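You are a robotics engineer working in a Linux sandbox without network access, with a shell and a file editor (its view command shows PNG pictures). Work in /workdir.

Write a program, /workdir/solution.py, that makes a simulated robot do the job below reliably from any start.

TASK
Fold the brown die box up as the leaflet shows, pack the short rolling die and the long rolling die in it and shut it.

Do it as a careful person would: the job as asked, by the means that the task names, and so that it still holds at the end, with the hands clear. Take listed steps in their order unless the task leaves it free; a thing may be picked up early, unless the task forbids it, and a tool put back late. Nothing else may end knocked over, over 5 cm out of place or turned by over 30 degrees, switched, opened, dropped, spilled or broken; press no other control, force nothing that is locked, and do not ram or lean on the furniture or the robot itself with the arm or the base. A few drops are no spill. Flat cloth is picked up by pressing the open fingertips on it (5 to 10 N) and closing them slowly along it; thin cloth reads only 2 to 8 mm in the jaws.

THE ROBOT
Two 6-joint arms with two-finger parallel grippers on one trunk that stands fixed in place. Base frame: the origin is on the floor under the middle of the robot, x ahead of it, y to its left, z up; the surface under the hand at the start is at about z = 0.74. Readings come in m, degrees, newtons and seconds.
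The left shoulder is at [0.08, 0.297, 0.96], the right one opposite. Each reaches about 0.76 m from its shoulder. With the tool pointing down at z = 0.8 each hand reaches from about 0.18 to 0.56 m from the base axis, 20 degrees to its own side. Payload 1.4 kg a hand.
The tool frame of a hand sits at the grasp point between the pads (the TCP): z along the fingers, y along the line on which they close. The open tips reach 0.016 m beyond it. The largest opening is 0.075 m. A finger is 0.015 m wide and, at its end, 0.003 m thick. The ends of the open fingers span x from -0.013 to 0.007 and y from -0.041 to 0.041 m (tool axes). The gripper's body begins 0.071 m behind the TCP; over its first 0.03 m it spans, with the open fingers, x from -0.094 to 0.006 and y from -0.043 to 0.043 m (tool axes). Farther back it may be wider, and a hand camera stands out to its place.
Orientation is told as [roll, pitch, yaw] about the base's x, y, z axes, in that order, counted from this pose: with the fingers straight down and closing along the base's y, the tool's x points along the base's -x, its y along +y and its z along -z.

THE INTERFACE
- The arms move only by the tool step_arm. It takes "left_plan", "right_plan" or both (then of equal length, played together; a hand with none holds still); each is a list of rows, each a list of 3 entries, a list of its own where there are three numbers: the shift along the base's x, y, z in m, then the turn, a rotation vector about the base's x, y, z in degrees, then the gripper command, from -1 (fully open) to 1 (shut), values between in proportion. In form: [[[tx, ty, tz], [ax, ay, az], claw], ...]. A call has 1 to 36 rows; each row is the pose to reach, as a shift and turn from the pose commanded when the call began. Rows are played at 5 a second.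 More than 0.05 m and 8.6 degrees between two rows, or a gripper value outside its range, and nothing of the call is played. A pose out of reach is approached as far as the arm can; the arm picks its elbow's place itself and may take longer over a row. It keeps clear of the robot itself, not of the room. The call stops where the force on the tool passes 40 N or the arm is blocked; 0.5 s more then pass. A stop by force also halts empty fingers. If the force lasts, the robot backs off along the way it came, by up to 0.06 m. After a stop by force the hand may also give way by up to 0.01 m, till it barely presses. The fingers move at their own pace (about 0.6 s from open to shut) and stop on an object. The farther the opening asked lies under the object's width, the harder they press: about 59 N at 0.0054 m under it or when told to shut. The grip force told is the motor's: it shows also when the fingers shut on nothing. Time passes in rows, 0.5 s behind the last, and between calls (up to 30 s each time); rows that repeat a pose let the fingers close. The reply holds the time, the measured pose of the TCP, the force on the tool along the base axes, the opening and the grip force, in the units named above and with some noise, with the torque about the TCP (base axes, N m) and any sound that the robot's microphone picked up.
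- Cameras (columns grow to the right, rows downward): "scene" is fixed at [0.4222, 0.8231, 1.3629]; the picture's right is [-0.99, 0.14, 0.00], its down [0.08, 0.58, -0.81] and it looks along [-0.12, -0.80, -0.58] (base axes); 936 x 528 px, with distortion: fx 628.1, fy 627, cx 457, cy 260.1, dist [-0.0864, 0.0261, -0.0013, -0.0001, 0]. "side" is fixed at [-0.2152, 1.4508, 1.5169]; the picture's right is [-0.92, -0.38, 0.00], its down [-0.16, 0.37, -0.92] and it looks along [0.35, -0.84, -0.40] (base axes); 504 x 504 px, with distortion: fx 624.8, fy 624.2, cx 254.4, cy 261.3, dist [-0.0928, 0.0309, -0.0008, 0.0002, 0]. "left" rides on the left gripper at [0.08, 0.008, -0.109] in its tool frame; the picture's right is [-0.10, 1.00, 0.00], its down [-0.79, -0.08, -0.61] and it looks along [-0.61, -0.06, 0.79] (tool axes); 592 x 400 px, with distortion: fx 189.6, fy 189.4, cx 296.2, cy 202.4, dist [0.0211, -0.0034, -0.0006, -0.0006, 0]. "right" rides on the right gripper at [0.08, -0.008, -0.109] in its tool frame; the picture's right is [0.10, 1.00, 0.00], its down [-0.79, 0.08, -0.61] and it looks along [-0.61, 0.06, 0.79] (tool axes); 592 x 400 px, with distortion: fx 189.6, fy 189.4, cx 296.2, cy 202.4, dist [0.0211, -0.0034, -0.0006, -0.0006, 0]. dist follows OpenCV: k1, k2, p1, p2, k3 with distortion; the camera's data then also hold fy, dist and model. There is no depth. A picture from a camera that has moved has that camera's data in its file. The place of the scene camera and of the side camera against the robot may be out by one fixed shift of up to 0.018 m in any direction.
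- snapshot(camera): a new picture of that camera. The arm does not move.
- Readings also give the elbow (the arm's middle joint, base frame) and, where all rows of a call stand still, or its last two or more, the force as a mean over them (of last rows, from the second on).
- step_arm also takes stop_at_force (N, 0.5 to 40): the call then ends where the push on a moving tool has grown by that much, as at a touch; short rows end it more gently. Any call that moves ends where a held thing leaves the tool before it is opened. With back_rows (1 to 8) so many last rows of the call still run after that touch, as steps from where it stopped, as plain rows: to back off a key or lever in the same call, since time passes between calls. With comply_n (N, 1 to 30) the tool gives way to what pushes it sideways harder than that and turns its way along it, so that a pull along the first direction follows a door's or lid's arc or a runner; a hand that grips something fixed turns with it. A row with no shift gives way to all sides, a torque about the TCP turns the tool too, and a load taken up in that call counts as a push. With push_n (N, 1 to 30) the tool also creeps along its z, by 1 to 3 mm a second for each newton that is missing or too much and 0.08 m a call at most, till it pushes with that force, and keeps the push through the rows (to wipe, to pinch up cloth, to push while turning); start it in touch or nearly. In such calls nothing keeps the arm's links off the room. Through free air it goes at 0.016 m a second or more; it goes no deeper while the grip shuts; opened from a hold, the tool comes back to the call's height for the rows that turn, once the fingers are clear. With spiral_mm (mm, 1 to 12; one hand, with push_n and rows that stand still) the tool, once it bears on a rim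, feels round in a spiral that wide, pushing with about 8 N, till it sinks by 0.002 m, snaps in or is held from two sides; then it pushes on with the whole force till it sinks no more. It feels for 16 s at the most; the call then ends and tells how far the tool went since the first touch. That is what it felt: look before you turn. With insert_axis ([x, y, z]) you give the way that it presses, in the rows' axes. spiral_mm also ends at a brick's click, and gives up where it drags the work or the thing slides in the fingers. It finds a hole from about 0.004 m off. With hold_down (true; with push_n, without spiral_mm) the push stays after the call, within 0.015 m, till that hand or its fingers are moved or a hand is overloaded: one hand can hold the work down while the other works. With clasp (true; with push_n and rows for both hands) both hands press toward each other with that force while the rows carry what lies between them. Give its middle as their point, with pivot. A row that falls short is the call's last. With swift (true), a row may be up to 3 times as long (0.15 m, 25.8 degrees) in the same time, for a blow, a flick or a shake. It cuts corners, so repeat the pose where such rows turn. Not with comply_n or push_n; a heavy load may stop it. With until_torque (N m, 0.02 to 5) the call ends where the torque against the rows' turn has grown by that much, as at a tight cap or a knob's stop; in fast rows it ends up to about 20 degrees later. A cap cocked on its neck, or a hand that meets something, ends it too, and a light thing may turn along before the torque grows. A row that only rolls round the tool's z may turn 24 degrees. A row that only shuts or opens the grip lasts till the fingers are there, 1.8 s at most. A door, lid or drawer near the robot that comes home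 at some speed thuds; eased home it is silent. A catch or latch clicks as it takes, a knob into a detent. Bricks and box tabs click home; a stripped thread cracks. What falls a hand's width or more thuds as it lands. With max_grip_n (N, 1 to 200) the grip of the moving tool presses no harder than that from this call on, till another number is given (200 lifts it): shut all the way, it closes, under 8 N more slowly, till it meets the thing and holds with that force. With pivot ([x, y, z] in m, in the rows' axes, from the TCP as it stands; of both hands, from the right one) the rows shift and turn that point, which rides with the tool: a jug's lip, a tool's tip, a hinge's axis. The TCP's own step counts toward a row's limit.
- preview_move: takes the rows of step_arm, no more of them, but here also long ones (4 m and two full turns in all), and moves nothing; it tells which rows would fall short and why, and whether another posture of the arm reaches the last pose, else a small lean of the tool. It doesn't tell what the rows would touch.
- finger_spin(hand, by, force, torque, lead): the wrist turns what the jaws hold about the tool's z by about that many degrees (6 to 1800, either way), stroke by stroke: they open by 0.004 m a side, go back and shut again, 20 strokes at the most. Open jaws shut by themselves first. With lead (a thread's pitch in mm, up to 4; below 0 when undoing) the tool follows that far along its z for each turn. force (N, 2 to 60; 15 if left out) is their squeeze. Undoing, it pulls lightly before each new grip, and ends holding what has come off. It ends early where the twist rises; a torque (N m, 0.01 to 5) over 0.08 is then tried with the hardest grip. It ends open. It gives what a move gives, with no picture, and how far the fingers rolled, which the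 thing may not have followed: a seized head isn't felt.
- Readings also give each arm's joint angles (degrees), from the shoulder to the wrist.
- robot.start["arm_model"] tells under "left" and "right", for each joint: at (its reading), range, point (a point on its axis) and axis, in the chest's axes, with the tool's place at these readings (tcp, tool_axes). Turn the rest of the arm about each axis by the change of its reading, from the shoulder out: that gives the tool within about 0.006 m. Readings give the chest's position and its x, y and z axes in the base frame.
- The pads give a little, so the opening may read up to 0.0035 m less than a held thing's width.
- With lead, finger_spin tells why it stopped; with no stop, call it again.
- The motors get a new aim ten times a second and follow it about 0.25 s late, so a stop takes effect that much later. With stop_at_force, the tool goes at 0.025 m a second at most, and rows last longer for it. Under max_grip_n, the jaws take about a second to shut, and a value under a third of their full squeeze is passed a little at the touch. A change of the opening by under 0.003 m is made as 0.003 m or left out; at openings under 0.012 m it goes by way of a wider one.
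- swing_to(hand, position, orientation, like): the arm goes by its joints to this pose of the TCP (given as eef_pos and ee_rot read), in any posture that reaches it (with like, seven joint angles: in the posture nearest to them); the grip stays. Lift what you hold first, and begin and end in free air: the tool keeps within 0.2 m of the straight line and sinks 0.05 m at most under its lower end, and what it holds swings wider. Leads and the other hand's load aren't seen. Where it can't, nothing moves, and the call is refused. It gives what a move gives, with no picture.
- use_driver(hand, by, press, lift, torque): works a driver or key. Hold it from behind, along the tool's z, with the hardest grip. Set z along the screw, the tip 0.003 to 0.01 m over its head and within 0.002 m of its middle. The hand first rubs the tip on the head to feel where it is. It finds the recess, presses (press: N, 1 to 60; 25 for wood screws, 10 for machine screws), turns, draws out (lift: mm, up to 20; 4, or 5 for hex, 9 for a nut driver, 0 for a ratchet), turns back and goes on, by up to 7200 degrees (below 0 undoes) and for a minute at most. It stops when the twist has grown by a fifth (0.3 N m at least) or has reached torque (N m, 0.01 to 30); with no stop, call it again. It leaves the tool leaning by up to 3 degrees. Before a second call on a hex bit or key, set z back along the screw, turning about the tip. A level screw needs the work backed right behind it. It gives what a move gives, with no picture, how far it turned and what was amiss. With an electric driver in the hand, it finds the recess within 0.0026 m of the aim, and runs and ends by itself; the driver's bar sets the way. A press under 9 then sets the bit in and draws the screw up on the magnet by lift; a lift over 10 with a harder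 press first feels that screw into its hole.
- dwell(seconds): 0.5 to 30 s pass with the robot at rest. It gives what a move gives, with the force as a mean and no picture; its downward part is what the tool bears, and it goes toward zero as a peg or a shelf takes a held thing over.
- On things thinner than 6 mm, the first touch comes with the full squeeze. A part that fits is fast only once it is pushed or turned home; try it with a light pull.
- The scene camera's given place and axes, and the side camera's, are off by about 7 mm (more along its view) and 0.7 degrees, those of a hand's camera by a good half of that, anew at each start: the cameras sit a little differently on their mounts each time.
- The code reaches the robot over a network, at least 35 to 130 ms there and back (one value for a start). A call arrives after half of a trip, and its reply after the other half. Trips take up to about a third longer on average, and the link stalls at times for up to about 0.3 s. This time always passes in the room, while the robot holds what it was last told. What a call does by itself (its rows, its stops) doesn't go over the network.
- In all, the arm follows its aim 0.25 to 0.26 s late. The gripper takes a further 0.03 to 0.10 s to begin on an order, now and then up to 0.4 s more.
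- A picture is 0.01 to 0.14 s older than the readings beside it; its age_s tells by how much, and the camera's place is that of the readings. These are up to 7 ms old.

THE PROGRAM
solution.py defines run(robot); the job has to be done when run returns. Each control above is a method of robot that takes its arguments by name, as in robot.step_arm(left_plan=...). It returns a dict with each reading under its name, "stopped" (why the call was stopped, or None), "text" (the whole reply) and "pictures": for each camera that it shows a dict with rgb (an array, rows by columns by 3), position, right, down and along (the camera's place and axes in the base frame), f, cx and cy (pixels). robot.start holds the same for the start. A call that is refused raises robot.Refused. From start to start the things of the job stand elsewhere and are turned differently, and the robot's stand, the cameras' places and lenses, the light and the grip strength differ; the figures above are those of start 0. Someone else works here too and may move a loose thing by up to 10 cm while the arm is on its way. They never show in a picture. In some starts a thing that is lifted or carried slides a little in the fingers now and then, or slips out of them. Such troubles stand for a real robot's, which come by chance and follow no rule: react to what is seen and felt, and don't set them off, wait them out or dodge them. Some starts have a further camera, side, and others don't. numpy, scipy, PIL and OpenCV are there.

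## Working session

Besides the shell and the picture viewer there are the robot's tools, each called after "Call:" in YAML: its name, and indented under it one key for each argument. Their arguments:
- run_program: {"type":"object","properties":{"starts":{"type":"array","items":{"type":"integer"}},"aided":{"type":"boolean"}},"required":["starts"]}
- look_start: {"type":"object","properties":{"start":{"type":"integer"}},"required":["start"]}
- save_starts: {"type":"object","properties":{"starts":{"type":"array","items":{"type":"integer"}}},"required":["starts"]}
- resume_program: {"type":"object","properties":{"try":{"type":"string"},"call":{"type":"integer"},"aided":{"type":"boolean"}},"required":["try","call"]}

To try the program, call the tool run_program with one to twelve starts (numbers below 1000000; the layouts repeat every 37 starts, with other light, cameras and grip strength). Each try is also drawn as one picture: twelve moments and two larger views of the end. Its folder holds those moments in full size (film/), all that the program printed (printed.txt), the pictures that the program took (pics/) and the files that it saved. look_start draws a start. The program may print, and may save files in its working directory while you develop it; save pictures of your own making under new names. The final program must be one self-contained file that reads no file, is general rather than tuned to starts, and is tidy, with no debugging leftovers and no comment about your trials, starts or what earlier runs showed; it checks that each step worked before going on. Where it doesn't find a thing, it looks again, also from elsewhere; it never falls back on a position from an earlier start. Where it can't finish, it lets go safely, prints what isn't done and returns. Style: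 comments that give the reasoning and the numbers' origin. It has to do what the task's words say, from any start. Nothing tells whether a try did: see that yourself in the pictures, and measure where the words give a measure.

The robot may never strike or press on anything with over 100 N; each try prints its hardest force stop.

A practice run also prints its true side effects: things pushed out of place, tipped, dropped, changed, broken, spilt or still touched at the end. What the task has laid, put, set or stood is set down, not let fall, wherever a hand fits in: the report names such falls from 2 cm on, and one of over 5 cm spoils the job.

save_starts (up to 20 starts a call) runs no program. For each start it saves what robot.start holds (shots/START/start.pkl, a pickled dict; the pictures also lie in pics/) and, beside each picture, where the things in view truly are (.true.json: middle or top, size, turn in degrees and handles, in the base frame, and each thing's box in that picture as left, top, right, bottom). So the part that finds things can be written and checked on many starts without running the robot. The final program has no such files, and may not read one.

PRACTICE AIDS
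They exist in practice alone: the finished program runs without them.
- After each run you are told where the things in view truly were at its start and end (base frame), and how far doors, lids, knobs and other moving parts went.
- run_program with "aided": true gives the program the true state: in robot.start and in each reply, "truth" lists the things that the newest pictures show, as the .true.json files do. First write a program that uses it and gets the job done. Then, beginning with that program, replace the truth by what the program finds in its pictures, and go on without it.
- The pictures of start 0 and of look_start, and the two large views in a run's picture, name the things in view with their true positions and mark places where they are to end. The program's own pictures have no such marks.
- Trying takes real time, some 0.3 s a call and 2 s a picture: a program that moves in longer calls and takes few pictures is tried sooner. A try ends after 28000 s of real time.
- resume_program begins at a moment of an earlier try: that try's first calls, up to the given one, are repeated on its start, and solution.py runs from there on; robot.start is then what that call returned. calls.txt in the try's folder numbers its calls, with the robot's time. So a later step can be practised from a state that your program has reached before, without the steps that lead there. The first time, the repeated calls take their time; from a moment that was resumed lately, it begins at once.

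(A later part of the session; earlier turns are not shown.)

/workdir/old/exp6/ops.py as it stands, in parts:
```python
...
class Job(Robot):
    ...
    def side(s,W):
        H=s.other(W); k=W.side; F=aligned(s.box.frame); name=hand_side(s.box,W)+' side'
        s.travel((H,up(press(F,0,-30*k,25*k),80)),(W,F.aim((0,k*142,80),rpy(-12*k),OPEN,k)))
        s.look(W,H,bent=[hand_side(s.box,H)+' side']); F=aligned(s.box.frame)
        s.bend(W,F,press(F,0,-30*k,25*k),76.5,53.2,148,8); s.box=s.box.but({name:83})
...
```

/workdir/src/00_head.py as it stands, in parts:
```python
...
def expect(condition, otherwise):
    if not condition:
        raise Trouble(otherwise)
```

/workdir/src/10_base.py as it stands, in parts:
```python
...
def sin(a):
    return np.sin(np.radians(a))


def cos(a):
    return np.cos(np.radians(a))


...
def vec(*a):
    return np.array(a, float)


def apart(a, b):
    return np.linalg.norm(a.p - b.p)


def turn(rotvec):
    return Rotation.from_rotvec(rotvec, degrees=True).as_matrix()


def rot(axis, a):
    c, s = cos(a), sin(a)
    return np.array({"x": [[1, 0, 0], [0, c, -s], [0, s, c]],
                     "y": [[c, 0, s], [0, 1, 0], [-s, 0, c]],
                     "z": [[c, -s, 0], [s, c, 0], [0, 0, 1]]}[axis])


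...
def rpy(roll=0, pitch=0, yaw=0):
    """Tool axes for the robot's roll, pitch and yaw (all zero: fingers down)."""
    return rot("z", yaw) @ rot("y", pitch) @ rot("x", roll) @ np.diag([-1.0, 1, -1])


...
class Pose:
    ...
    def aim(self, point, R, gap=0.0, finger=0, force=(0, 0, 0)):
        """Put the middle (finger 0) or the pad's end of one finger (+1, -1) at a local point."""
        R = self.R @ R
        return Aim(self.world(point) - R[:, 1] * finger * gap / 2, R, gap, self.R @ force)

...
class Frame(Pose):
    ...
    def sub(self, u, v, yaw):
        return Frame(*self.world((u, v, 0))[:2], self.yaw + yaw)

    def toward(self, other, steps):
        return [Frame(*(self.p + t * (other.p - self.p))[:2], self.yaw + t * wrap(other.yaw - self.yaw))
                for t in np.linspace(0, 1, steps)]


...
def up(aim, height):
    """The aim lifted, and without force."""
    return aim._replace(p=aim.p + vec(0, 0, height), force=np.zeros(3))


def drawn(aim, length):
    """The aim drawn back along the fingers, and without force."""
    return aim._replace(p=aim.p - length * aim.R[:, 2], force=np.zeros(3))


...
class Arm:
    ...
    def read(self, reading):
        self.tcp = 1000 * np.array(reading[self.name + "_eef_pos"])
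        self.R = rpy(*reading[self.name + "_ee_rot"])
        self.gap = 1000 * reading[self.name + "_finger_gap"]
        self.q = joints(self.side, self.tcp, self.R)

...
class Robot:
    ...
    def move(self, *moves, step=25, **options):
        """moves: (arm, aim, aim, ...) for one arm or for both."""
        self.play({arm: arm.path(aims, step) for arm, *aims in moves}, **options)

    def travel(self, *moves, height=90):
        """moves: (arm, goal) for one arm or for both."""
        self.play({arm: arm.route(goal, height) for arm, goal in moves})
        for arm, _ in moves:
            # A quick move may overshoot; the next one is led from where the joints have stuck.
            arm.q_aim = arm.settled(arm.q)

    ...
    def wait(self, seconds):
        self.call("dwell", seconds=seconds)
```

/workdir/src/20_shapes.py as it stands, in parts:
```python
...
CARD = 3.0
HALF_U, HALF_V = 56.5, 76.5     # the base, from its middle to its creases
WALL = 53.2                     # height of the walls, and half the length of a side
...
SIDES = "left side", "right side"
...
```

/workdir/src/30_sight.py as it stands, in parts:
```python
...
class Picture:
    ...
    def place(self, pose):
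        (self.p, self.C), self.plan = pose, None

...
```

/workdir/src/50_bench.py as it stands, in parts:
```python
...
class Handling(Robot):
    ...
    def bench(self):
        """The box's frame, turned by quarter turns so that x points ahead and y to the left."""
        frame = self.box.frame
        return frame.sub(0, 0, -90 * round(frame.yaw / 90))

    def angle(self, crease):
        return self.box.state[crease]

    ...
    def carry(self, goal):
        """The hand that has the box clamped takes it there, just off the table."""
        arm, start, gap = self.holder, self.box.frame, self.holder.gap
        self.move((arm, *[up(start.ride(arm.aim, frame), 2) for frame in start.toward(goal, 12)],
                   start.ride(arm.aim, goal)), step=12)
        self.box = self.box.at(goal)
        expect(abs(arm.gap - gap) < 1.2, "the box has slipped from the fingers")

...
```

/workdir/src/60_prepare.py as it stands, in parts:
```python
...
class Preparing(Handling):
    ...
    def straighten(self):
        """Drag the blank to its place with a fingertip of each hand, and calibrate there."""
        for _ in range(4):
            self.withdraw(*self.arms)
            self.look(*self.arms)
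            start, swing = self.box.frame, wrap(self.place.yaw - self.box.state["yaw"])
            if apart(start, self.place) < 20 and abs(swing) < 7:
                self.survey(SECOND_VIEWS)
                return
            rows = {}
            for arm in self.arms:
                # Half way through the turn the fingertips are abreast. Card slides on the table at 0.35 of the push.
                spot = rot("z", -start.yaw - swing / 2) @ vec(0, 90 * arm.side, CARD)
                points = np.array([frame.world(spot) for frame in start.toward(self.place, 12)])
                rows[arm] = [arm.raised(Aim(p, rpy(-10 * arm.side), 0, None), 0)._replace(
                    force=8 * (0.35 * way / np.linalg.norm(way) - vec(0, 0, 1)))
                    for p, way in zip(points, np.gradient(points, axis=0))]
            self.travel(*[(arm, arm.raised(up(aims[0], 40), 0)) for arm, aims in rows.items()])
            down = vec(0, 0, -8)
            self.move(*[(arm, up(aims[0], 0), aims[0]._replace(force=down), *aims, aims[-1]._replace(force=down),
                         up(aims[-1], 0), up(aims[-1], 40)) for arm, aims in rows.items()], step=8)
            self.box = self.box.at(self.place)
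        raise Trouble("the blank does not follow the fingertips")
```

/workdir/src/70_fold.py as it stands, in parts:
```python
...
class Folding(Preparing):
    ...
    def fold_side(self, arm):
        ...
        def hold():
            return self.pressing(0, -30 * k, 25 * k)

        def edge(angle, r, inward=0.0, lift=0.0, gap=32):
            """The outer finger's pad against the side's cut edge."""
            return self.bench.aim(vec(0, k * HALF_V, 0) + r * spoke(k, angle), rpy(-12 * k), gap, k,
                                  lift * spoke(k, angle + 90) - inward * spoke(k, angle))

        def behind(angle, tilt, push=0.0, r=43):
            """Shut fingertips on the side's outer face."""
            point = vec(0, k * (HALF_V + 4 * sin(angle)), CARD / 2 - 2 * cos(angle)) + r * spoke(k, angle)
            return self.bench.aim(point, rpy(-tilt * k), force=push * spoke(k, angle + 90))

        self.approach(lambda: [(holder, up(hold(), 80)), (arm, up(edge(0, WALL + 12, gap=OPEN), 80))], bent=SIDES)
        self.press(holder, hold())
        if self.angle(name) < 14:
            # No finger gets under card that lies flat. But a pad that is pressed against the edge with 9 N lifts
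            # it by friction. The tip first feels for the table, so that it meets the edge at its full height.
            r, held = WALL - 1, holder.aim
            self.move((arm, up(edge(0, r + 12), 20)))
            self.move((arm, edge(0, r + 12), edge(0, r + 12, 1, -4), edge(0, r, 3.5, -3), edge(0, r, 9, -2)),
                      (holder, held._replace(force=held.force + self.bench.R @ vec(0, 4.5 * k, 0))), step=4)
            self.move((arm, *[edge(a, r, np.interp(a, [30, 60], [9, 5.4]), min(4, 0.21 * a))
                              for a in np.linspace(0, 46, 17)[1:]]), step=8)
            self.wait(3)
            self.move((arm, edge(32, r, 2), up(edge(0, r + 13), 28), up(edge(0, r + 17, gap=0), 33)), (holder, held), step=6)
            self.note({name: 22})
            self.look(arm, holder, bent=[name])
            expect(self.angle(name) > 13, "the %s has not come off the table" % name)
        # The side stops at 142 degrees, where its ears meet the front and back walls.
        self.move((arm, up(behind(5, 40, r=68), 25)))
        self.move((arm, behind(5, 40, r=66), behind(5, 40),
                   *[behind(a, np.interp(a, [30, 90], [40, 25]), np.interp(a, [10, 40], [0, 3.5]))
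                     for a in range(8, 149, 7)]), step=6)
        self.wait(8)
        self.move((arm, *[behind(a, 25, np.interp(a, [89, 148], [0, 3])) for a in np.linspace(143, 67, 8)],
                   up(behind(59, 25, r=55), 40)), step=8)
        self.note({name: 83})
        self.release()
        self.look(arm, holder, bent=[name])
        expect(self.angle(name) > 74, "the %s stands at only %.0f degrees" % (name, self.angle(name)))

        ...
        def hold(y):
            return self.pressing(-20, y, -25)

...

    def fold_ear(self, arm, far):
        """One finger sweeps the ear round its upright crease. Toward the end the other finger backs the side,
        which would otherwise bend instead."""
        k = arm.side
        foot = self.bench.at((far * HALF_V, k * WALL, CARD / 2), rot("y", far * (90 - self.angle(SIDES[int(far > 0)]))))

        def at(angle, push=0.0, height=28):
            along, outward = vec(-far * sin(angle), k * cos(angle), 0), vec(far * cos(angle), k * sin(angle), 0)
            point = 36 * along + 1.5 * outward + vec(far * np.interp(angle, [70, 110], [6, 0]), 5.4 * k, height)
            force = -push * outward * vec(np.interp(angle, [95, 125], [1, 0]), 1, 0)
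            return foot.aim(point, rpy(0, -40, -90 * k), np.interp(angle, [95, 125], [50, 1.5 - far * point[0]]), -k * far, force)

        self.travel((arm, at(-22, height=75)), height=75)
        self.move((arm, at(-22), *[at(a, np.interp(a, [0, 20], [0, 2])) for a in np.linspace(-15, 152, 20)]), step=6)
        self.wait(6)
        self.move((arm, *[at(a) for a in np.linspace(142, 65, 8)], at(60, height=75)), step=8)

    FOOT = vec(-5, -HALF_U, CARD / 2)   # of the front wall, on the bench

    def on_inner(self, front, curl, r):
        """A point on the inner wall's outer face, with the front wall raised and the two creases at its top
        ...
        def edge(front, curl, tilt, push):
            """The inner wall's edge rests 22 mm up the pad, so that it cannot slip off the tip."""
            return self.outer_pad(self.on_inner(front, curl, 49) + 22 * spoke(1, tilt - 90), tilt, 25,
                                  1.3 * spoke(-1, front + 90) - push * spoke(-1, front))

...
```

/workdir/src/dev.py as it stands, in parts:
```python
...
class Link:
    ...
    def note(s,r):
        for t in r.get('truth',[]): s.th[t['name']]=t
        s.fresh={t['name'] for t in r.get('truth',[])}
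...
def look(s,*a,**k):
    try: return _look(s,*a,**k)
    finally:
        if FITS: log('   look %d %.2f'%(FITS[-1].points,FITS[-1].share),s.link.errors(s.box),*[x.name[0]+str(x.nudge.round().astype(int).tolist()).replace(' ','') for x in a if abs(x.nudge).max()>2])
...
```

View /workdir/v/a.png

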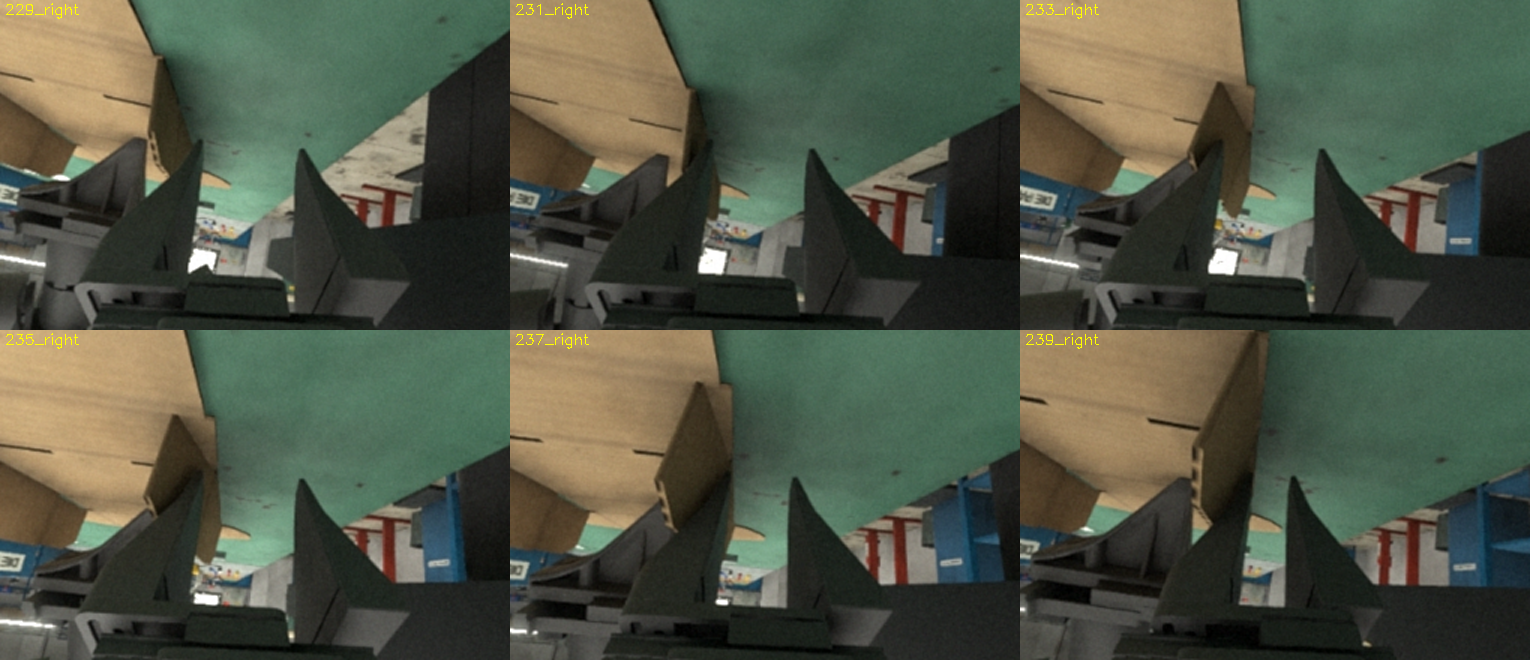

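```bash
cd /workdir; grep -h " hold \| slide " runs/02[1-4]*/log.txt | head -8; python3 - <<'E'
s=open('src/70_fold.py').read()
a=s.index('    def fold_ear(self'); b=s.index('    FOOT = ')
s=s[:a]+'''    def fold_ear(self, arm, far):
        """One finger sweeps the ear round its upright crease. It starts low, with its tip leading, or it would tip
        the side over and jam the ear on the wall below. Toward the end the other finger backs the side."""
        k = arm.side
        foot = self.bench.at((far * HALF_V, k * WALL, CARD / 2), rot("y", far * (90 - self.angle(SIDES[int(far > 0)]))))

        def at(angle, push=0.0, above=0):
            along, outward = vec(-far * sin(angle), k * cos(angle), 0), vec(far * cos(angle), k * sin(angle), 0)
            r, height, tilt = (np.interp(angle, [40, 70], ends) for ends in ((42, 36), (15, 28), (9, 0)))
            point = r * along + 1.5 * outward + vec(far * np.interp(angle, [70, 110], [6, 0]), 5.4 * k, height + above)
            return foot.aim(point, rot("y", far * tilt) @ rpy(0, -40, -90 * k),
                            np.interp(angle, [40, 70, 95, 125], [0, 50, 50, 1.5 - far * point[0]]), -k * far,
                            -push * outward * vec(np.interp(angle, [95, 125], [1, 0]), 1, 0))

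        self.travel((arm, at(-25, above=60)), height=75)
        self.move((arm, at(-25), *[at(a, np.interp(a, [0, 20, 90], [0, 3, 2])) for a in np.linspace(-15, 152, 24)]), step=6)
        self.wait(6)
        self.move((arm, *[at(a) for a in np.linspace(142, 70, 8)], *[up(drawn(at(70), 8), h) for h in (0, 45)]), step=8)

'''+s[b:]
a=s.index('        if self.angle(name) < 14:'); b=s.index("        # The side stops at 142")
s=s[:a]+'''        r, held = WALL - 1, holder.aim
        for _ in range(4):
            if self.angle(name) > 14:
                break
            # No finger gets under card that lies flat. But a pad that is pressed against the edge with 10 N lifts
            # it by friction. The tip first feels for the table, so that it meets the edge at its full height.
            # If the edge slips off, it stays raised a little, and that gives the next go a better hold.
            self.move((arm, up(edge(0, r + 13), 20)))
            self.move((arm, edge(0, r + 12), edge(0, r + 12, 1, -4), edge(0, r, 3.5, -3), edge(0, r, 10, -2)),
                      (holder, held._replace(force=held.force + self.bench.R @ vec(0, 4.5 * k, 0))), step=4)
            self.move((arm, *[edge(a, r, np.interp(a, [25, 45], [10, 6.5]), min(4, 0.21 * a))
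                              for a in np.linspace(0, 45, 14)[1:]]), step=8)
            self.wait(3)
            self.move((arm, edge(34, r, 2), up(edge(0, r + 13), 30), up(edge(0, r + 17, gap=0), 33)), (holder, held), step=6)
            self.note({name: 22})
            self.look(arm, bent=[name])
        expect(self.angle(name) > 14, "the %s does not come off the table" % name)
'''+s[b:]
open('src/70_fold.py','w').write(s)
s=open('src/60_prepare.py').read()
s=s.replace("if apart(start, self.place) < 20 and abs(swing) < 7:","if apart(start, self.place) < 25 and abs(swing) < 12:")
s=s.replace('''            rows = {}
''','''            # The arms' give takes up about 8 degrees of the turn.
            goal, rows = self.place.sub(0, 0, np.clip(swing, -8, 8)), {}
''').replace("start.toward(self.place, 12)","start.toward(goal, 12)").replace("8 * (0.35 * way","8 * (0.45 * way").replace("slides on the table at 0.35","slides on the table at 0.45")
open('src/60_prepare.py','w').write(s)
E
python3 mk.py; python3 dry.py
```

```text
51 hold r-3,3,4 @=388,27,0 d1 t0
53 slide l-4,3,-1 r-2,4,4 
64 hold l-3,-3,2 @=388,27,0 d1 t0
66 slide l-3,-3,2 r-2,-3,-1 
50 hold r-1,3,3 
52 slide l-5,2,0 r-1,4,4 
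63 hold l-1,-2,3 
65 slide l0,-3,3 r-3,-3,-1 
22 T716 119 fold_ear:15 c19 m42 finger/body@2 | 174 travel:2 c69 m0 BODY | 193 <lambda>:0 c17 m40 finger/finger@1 | 194 <lambda>:0 c13 m41 finger/finger@1 | 195 <lambda>:0 c9 m43 finger/finger@1 | 196 <lambda>:0 c8 m46 finger/finger@0
```

```bash
cd /workdir; ls; wc -l src/*
```

```text
cam.py
dry.py
fit0.py
geo.py
last.sh
lib.py
lib0.py
lib1.py
mk.py
mont.py
old
p1.py
p2.py
p3.py
pics
plan.py
runs
shots
side.py
solution.py
src
start0
tips.py
top.py
v
   29 src/00_head.py
  372 src/10_base.py
  101 src/20_shapes.py
  236 src/30_sight.py
   77 src/40_eyes.py
  175 src/50_bench.py
  219 src/60_prepare.py
  287 src/70_fold.py
  122 src/80_job.py
  128 src/dev.py
 1746 total
```

```bash
cd /workdir; cat src/00_head.py src/10_base.py
```

```text
"""Folds the die box from its flat blank, packs both rolling dies and shuts the lid.

Lengths are in mm, angles in degrees, forces in N. The arms are soft and their readings are off, so the flat
blank first serves as a target to calibrate them. From then on each move is an aim for the fingertips together
with the force that they are to exert. A model of the box is laid on new pictures before and after each fold;
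a step that has not worked is tried again from what is then seen.
"""
import copy
import itertools
from collections import namedtuple
from functools import partial

import cv2
import numpy as np
from scipy.ndimage import map_coordinates
from scipy.optimize import least_squares
from scipy.spatial.transform import Rotation

TABLE = 740.0
SIDE = {"left": 1, "right": -1}


class Trouble(Exception):
    """A step did not work."""


def expect(condition, otherwise):
    if not condition:
        raise Trouble(otherwise)
# ------------------------------------------------------------------ geometry

def sin(a):
    return np.sin(np.radians(a))


def cos(a):
    return np.cos(np.radians(a))


def heading(v):
    return np.degrees(np.arctan2(v[1], v[0]))


def wrap(a):
    return (a + 180) % 360 - 180


def vec(*a):
    return np.array(a, float)


def apart(a, b):
    return np.linalg.norm(a.p - b.p)


def turn(rotvec):
    return Rotation.from_rotvec(rotvec, degrees=True).as_matrix()


def rot(axis, a):
    c, s = cos(a), sin(a)
    return np.array({"x": [[1, 0, 0], [0, c, -s], [0, s, c]],
                     "y": [[c, 0, s], [0, 1, 0], [-s, 0, c]],
                     "z": [[c, -s, 0], [s, c, 0], [0, 0, 1]]}[axis])


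def rotvec(R):
    return Rotation.from_matrix(R).as_rotvec(degrees=True)


def rpy(roll=0, pitch=0, yaw=0):
    """Tool axes for the robot's roll, pitch and yaw (all zero: fingers down)."""
    return rot("z", yaw) @ rot("y", pitch) @ rot("x", roll) @ np.diag([-1.0, 1, -1])


# An aim for one hand: the point midway between the fingertips, the tool axes,
# the opening, and the force that the fingers are to exert there.
Aim = namedtuple("Aim", "p R gap force")
TIP = vec(-3, 0, 16)    # that point in the tool frame
OPEN = 75.0


class Pose:
    """An origin and axes in the room."""

    def __init__(self, p, R):
        self.p, self.R = p, R

    def world(self, local):
        return self.p + np.asarray(local, float) @ self.R.T

    def local(self, world):
        return (world - self.p) @ self.R

    def at(self, point, R=np.eye(3)):
        return Pose(self.world(point), self.R @ R)

    def aim(self, point, R, gap=0.0, finger=0, force=(0, 0, 0)):
        """Put the middle (finger 0) or the pad's end of one finger (+1, -1) at a local point."""
        R = self.R @ R
        return Aim(self.world(point) - R[:, 1] * finger * gap / 2, R, gap, self.R @ force)

    def ride(self, aim, other):
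        """Where the aim gets to if it is fixed to this pose and the pose moves to the other."""
        return aim._replace(p=other.world(self.local(aim.p)), R=other.R @ self.R.T @ aim.R)


class Frame(Pose):
    """A place and heading on the table; z counts from the table top."""

    def __init__(self, x, y, yaw):
        super().__init__(vec(x, y, TABLE), rot("z", yaw))
        self.yaw = yaw

    def sub(self, u, v, yaw):
        return Frame(*self.world((u, v, 0))[:2], self.yaw + yaw)

    def toward(self, other, steps):
        return [Frame(*(self.p + t * (other.p - self.p))[:2], self.yaw + t * wrap(other.yaw - self.yaw))
                for t in np.linspace(0, 1, steps)]


ROOM = Frame(0, 0, 0)


def up(aim, height):
    """The aim lifted, and without force."""
    return aim._replace(p=aim.p + vec(0, 0, height), force=np.zeros(3))


def drawn(aim, length):
    """The aim drawn back along the fingers, and without force."""
    return aim._replace(p=aim.p - length * aim.R[:, 2], force=np.zeros(3))


def swung(aim, pivot, rotation):
    R = turn(rotation)
    return aim._replace(p=pivot + R @ (aim.p - pivot), R=R @ aim.R)


def between(a, b, t):
    return Aim(a.p + t * (b.p - a.p), turn(t * rotvec(b.R @ a.R.T)) @ a.R,
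               a.gap + t * (b.gap - a.gap), a.force + t * (b.force - a.force))


# ---------------------------------------------------------------------- arms

# Link lengths as robot.start["arm_model"] gives them.
BASE, SHOULDER, UPPER, FORE, WRIST = vec(60, 300, 960), 20, 264, vec(245, 0, 60), 74
HAND = vec(44, 0, 166.3)    # TCP from the wrist centre, tool axes
TRUNK = vec(160, 855)       # x of its front and z of its top, as the pictures show them
LIMITS = np.array([[-150, -88, 16, -88, -88, -118], [150, 118, 175, 88, 88, 118]], float)
# Joint stiffness (N m / rad) and the lag that friction leaves (degrees), from
# comparing commands with readings.
STIFFNESS = vec(80, 80, 80, 10, 10, 10)
LAG = vec(0.4, 0.95, 0.65, 0.7, 0.6, 0.45)
# What lies behind the motors, from comparing readings with pictures of the blank: play in degrees,
# flex as a share of the motors' own give, and the wrist's sag under the hand's weight.
PLAY, FLEX = 0.09, 0.13


def sag(q):
    return vec(0, 0, 0, 0.75 * sin(q[1] + q[2] + q[3]), 0, 0)


def chain(side, q):
    """Points on the six joint axes, the axes, the TCP and the tool axes."""
    p, A = BASE * [1, side, 1], np.eye(3)
    points, axes = [], []
    links = vec(0, 0, 0), vec(SHOULDER, 0, 0), vec(0, 0, UPPER), FORE, vec(WRIST, 0, 0), vec(0, 0, 0)
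    for link, axis, angle in zip(links, "zyyyzx", q - vec(0, 0, 90, 0, 0, 0)):
        p = p + A @ link
        points.append(p)
        axes.append(A[:, "xyz".index(axis)])
        A = A @ rot(axis, angle)
    R = A @ rot("y", 90)
    return np.array(points), np.array(axes), p + R @ HAND, R


def joints(side, tcp, R):
    """Joint angles for a pose, elbow up; beyond the reach the elbow comes out past its limits."""
    x, z = R[:, 0], R[:, 2]
    w = tcp - R @ HAND - BASE * [1, side, 1]
    q1 = heading(w)
    out, across = rot("z", q1)[:, :2].T
    d = vec(z @ out, z[2])
    q5 = heading((np.hypot(*d), z @ across))
    d /= np.hypot(*d)
    r, h = vec(w @ out - SHOULDER, w[2]) - WRIST * d
    fore = np.linalg.norm(FORE)
    c = np.clip((r * r + h * h - UPPER ** 2 - fore ** 2) / (2 * UPPER * fore), -1, 1)
    bend = np.degrees(np.arccos(c))
    q2 = heading((h, r)) - heading((UPPER + fore * c, fore * sin(bend)))
    q3 = bend + heading(FORE[::2])
    q4 = wrap(90 - heading(d) - q2 - q3)
    x0 = np.cross(across, d[0] * out + vec(0, 0, d[1]))
    return vec(q1, q2, q3, q4, q5, heading((x0 @ x, np.cross(x0, x) @ z)))


class Arm:
    """One arm, with what is known of the gap between its readings and the truth."""

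    def __init__(self, name, start):
        self.name, self.side = name, SIDE[name]
        self.zero = np.zeros(6)     # true joint angles less the read ones
        self.shift = np.zeros(3)    # of the whole arm
        self.nudge = np.zeros(3)    # what the last close look added to that shift
        self.restart(start)
        self.lost = False           # whether a stop has left the commanded pose in doubt
        self.base = BASE * [1, self.side, 1]
        self.rest = ROOM.aim((280, 370 * self.side, 200), rpy(0, 0, 20 * self.side), OPEN)
        # The camera on the hand as it is told, in tool axes; the fingertips' error in its picture; its skew.
        picture = Picture(start["pictures"][name])
        self.mount = (picture.p - self.tcp) @ self.R, self.R.T @ picture.C
        self.tip_errors, self.skew = [], np.zeros(3)

    def restart(self, reading):
        """Take the measured pose for the commanded one, as the robot does at the start and after a stop."""
        self.read(reading)
        self.command = self.tcp, self.R
        self.q_aim, self.drift, self.give = self.q, np.zeros(6), np.zeros(6)
        self.aim = self.where()

    def read(self, reading):
        self.tcp = 1000 * np.array(reading[self.name + "_eef_pos"])
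        self.R = rpy(*reading[self.name + "_ee_rot"])
        self.gap = 1000 * reading[self.name + "_finger_gap"]
        self.q = joints(self.side, self.tcp, self.R)

    def forward(self, q):
        _, _, p, R = chain(self.side, q + self.zero + sag(q))
        return p + self.shift + self.nudge + R @ TIP, R

    def renew(self):
        """After the calibration has changed, the same joint angles mean another aim."""
        self.aim = Aim(*self.forward(self.q_aim), self.aim.gap, self.aim.force)

    def settled(self, q):
        """Read joint angles, less the play and the flex that the motors do not see."""
        return q - PLAY * self.drift - FLEX * self.give

    def where(self):
        return Aim(*self.forward(self.settled(self.q)), min(self.gap, OPEN), np.zeros(3))

    def camera(self, q):
        p, R = self.forward(q)
        R = R @ turn(self.skew)
        error = np.median(self.tip_errors, axis=0) if self.tip_errors else 0
        return p + R @ (self.mount[0] + error - TIP), R @ self.mount[1]

    def inverse(self, aim, margin=0):
        q = joints(self.side, aim.p - self.shift - self.nudge - aim.R @ TIP, aim.R)
        q = q - self.zero - sag(q)
        return q if (q > LIMITS[0] + margin).all() and (q < LIMITS[1] - margin).all() else None

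    def suits(self, aim, margin=6):
        """Whether the aim is in reach with some degrees to spare, and keeps the camera, the wrist's motor
        and the gripper's body 30 mm off the trunk."""
        q = self.inverse(aim, margin)
        if q is None:
            return False
        points, axes, tcp, R = chain(self.side, q)
        parts = vec(tcp + R @ self.mount[0], points[4] + 68 * axes[4], tcp + R @ vec(-70, 0, -86))
        return (np.linalg.norm(np.maximum(parts[:, ::2] - TRUNK, 0), axis=1) - (22, 32, 45) > 30).all()

    def lead(self, aim):
        """The pose to command: each joint is led by its friction and by the give under the wanted force."""
        q = self.inverse(aim)
        self.drift = np.clip(self.drift + (q - self.q_aim) / 0.12, -1, 1)
        self.q_aim, self.aim = q, aim
        points, axes, _, _ = chain(self.side, q + self.zero)
        self.give = np.degrees(np.cross(axes, aim.p - self.shift - points) @ aim.force / 1000 / STIFFNESS)
        p, R = chain(self.side, q + self.drift * (LAG + PLAY) + (1 + FLEX) * self.give)[2:]
        return Aim(p, R, aim.gap, aim.force)

    def compliance(self, way):
        """How far the tips give this way, in mm for each newton."""
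        points, axes, _, _ = chain(self.side, self.q + self.zero)
        levers = np.cross(axes, self.aim.p - self.shift - points) @ way
        return (1 + FLEX) * (levers ** 2 / STIFFNESS).sum() / 1000

    def path(self, aims, step):
        """Rows along straight lines through the aims, at most `step` mm apart."""
        rows, a = [], self.aim
        for b in aims:
            n = max(apart(a, b) / step, np.linalg.norm(rotvec(b.R @ a.R.T)) / min(7, step),
                    np.linalg.norm(b.force - a.force) / 2, abs(b.gap - a.gap) / (3 * step), 1)
            n = int(np.ceil(n - 0.01))
            rows += [between(a, b, (i + 1) / n) for i in range(n)]
            a = b
        return rows

    def raised(self, aim, height):
        """The aim lifted to at least this height; where the arm cannot stand so, the tool tips outward or inward."""
        p = vec(*aim.p[:2], max(aim.p[2], TABLE + height))
        across = rot("z", heading(p - self.base))[:, 1]
        for tip in sorted(range(-40, 60, 4), key=abs):
            high = Aim(p, turn(-tip * across) @ aim.R, aim.gap, np.zeros(3))
            if self.suits(high, 4):
                return high
        raise Trouble("the %s hand does not reach %s" % (self.name, p.round()))

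    def route(self, goal, height):
        """Rows to the goal: straight up to `height`, across joint by joint, so always in reach, and straight down."""
        rise, fall = ([self.raised(a, h) for h in np.linspace(a.p[2] - TABLE, height, 5)] for a in (self.aim, goal))
        q0, q1 = self.inverse(rise[-1]), self.inverse(fall[-1])
        n = int(max(apart(rise[-1], fall[-1]) / 35, np.linalg.norm(q1 - q0) / 7)) + 1
        across = [self.raised(Aim(*self.forward(q0 + t * (q1 - q0)), goal.gap, None), height)
                  for t in np.arange(1, n + 1) / n]
        ends = [aims[1:] if aims[0].p[2] < TABLE + height else [] for aims in (rise, fall)]
        return self.path(ends[0] + across + ends[1][-2::-1] + [goal], 40)


class Robot:
    """The two arms behind the robot's calls."""

    def __init__(self, link):
        self.link = link
        self.left, self.right = Arm("left", link.start), Arm("right", link.start)
        self.arms = self.left, self.right
        self.reply, self.heard = link.start, ""

    def other(self, arm):
        return self.left if arm is self.right else self.right

    def call(self, control, **arguments):
        try:
            self.reply = getattr(self.link, control)(**arguments)
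        except self.link.Refused as refusal:
            raise Trouble(refusal) from refusal
        for arm in self.arms:
            arm.read(self.reply)
        self.heard += str(self.reply.get("heard") or "")

    def play(self, rows, **options):
        """Play the rows of one arm or of both; the shorter list rests on its last row."""
        for arm, aims in rows.items():
            for aim in aims:
                expect(arm.inverse(aim) is not None, "the %s hand does not reach %s" % (arm.name, aim.p.round()))
        steps = [[Aim(*arm.command, arm.aim.gap, arm.aim.force) for arm in rows]]
        for i in range(max(map(len, rows.values()))):
            pairs = list(zip(steps[-1], [arm.lead(aims[min(i, len(aims) - 1)]) for arm, aims in rows.items()]))
            # A row may be 50 mm and 8.6 degrees long, and a call 36 rows.
            n = 1 + int(max(max(apart(a, b) / 49, np.linalg.norm(rotvec(b.R @ a.R.T)) / 8.5) for a, b in pairs))
            steps += [[between(a, b, (k + 1) / n) for a, b in pairs] for k in range(n)]
        try:
            for first in range(1, len(steps), 36):
                self.send(dict(zip(rows, zip(*steps[first:first + 36]))), options)
        except Trouble:
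            for arm in rows:
                arm.aim = arm.where()._replace(gap=arm.aim.gap)
            raise

    def send(self, poses, options):
        plans = {arm.name + "_plan": [[((p - arm.command[0]) / 1000).tolist(), rotvec(R @ arm.command[1].T).tolist(),
                                       float(np.clip(1 - 2 * gap / OPEN, -1, 1))] for p, R, gap, _ in rows]
                 for arm, rows in poses.items()}
        self.call("step_arm", **plans, **options)
        stop = self.reply["stopped"] or next((key for key in self.reply if "out of reach" in key), None)
        for arm, rows in poses.items():
            arm.command = rows[-1][:2]
            if stop:
                arm.restart(self.reply)
                arm.lost = True
        expect(not stop, stop)

    def move(self, *moves, step=25, **options):
        """moves: (arm, aim, aim, ...) for one arm or for both."""
        self.play({arm: arm.path(aims, step) for arm, *aims in moves}, **options)

    def travel(self, *moves, height=90):
        """moves: (arm, goal) for one arm or for both."""
        self.play({arm: arm.route(goal, height) for arm, goal in moves})
        for arm, _ in moves:
            # A quick move may overshoot; the next one is led from where the joints have stuck.
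            arm.q_aim = arm.settled(arm.q)

    def regain(self, arm):
        """Rows count from the commanded pose, which a stop leaves unknown; a swing sets it anew."""
        position, orientation = vec(300, 370 * arm.side, TABLE + 220), [0, 0, 20 * arm.side]
        self.call("swing_to", hand=arm.name, position=(position / 1000).tolist(), orientation=orientation,
                  like=list(self.link.start[arm.name + "_joint angles"]))
        arm.restart(self.reply)
        arm.command, arm.lost = (position, rpy(*orientation)), False

    def strive(self, *moves, tries=3):
        """moves: (arm, aim, way, least, most). The arms are soft, so each one's push along its way is raised or
        eased, between least and most newtons, until its tips are at the aim. Gives how far each falls short."""
        pushes = [(arm.aim.force - aim.force) @ way for arm, aim, way, _, _ in moves]
        for _ in range(tries):
            pushes = [np.clip(push, *move[3:]) for push, move in zip(pushes, moves)]
            self.move(*[(arm, aim._replace(force=aim.force + push * way))
                        for push, (arm, aim, way, _, _) in zip(pushes, moves)], step=6)
            short = [(aim.p - arm.where().p) @ way for arm, aim, way, _, _ in moves]
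            if max(map(abs, short)) < 1.5:
                break
            pushes = [push + miss / arm.compliance(way) for push, miss, (arm, _, way, _, _) in zip(pushes, short, moves)]
        return short

    def wait(self, seconds):
        self.call("dwell", seconds=seconds)
```

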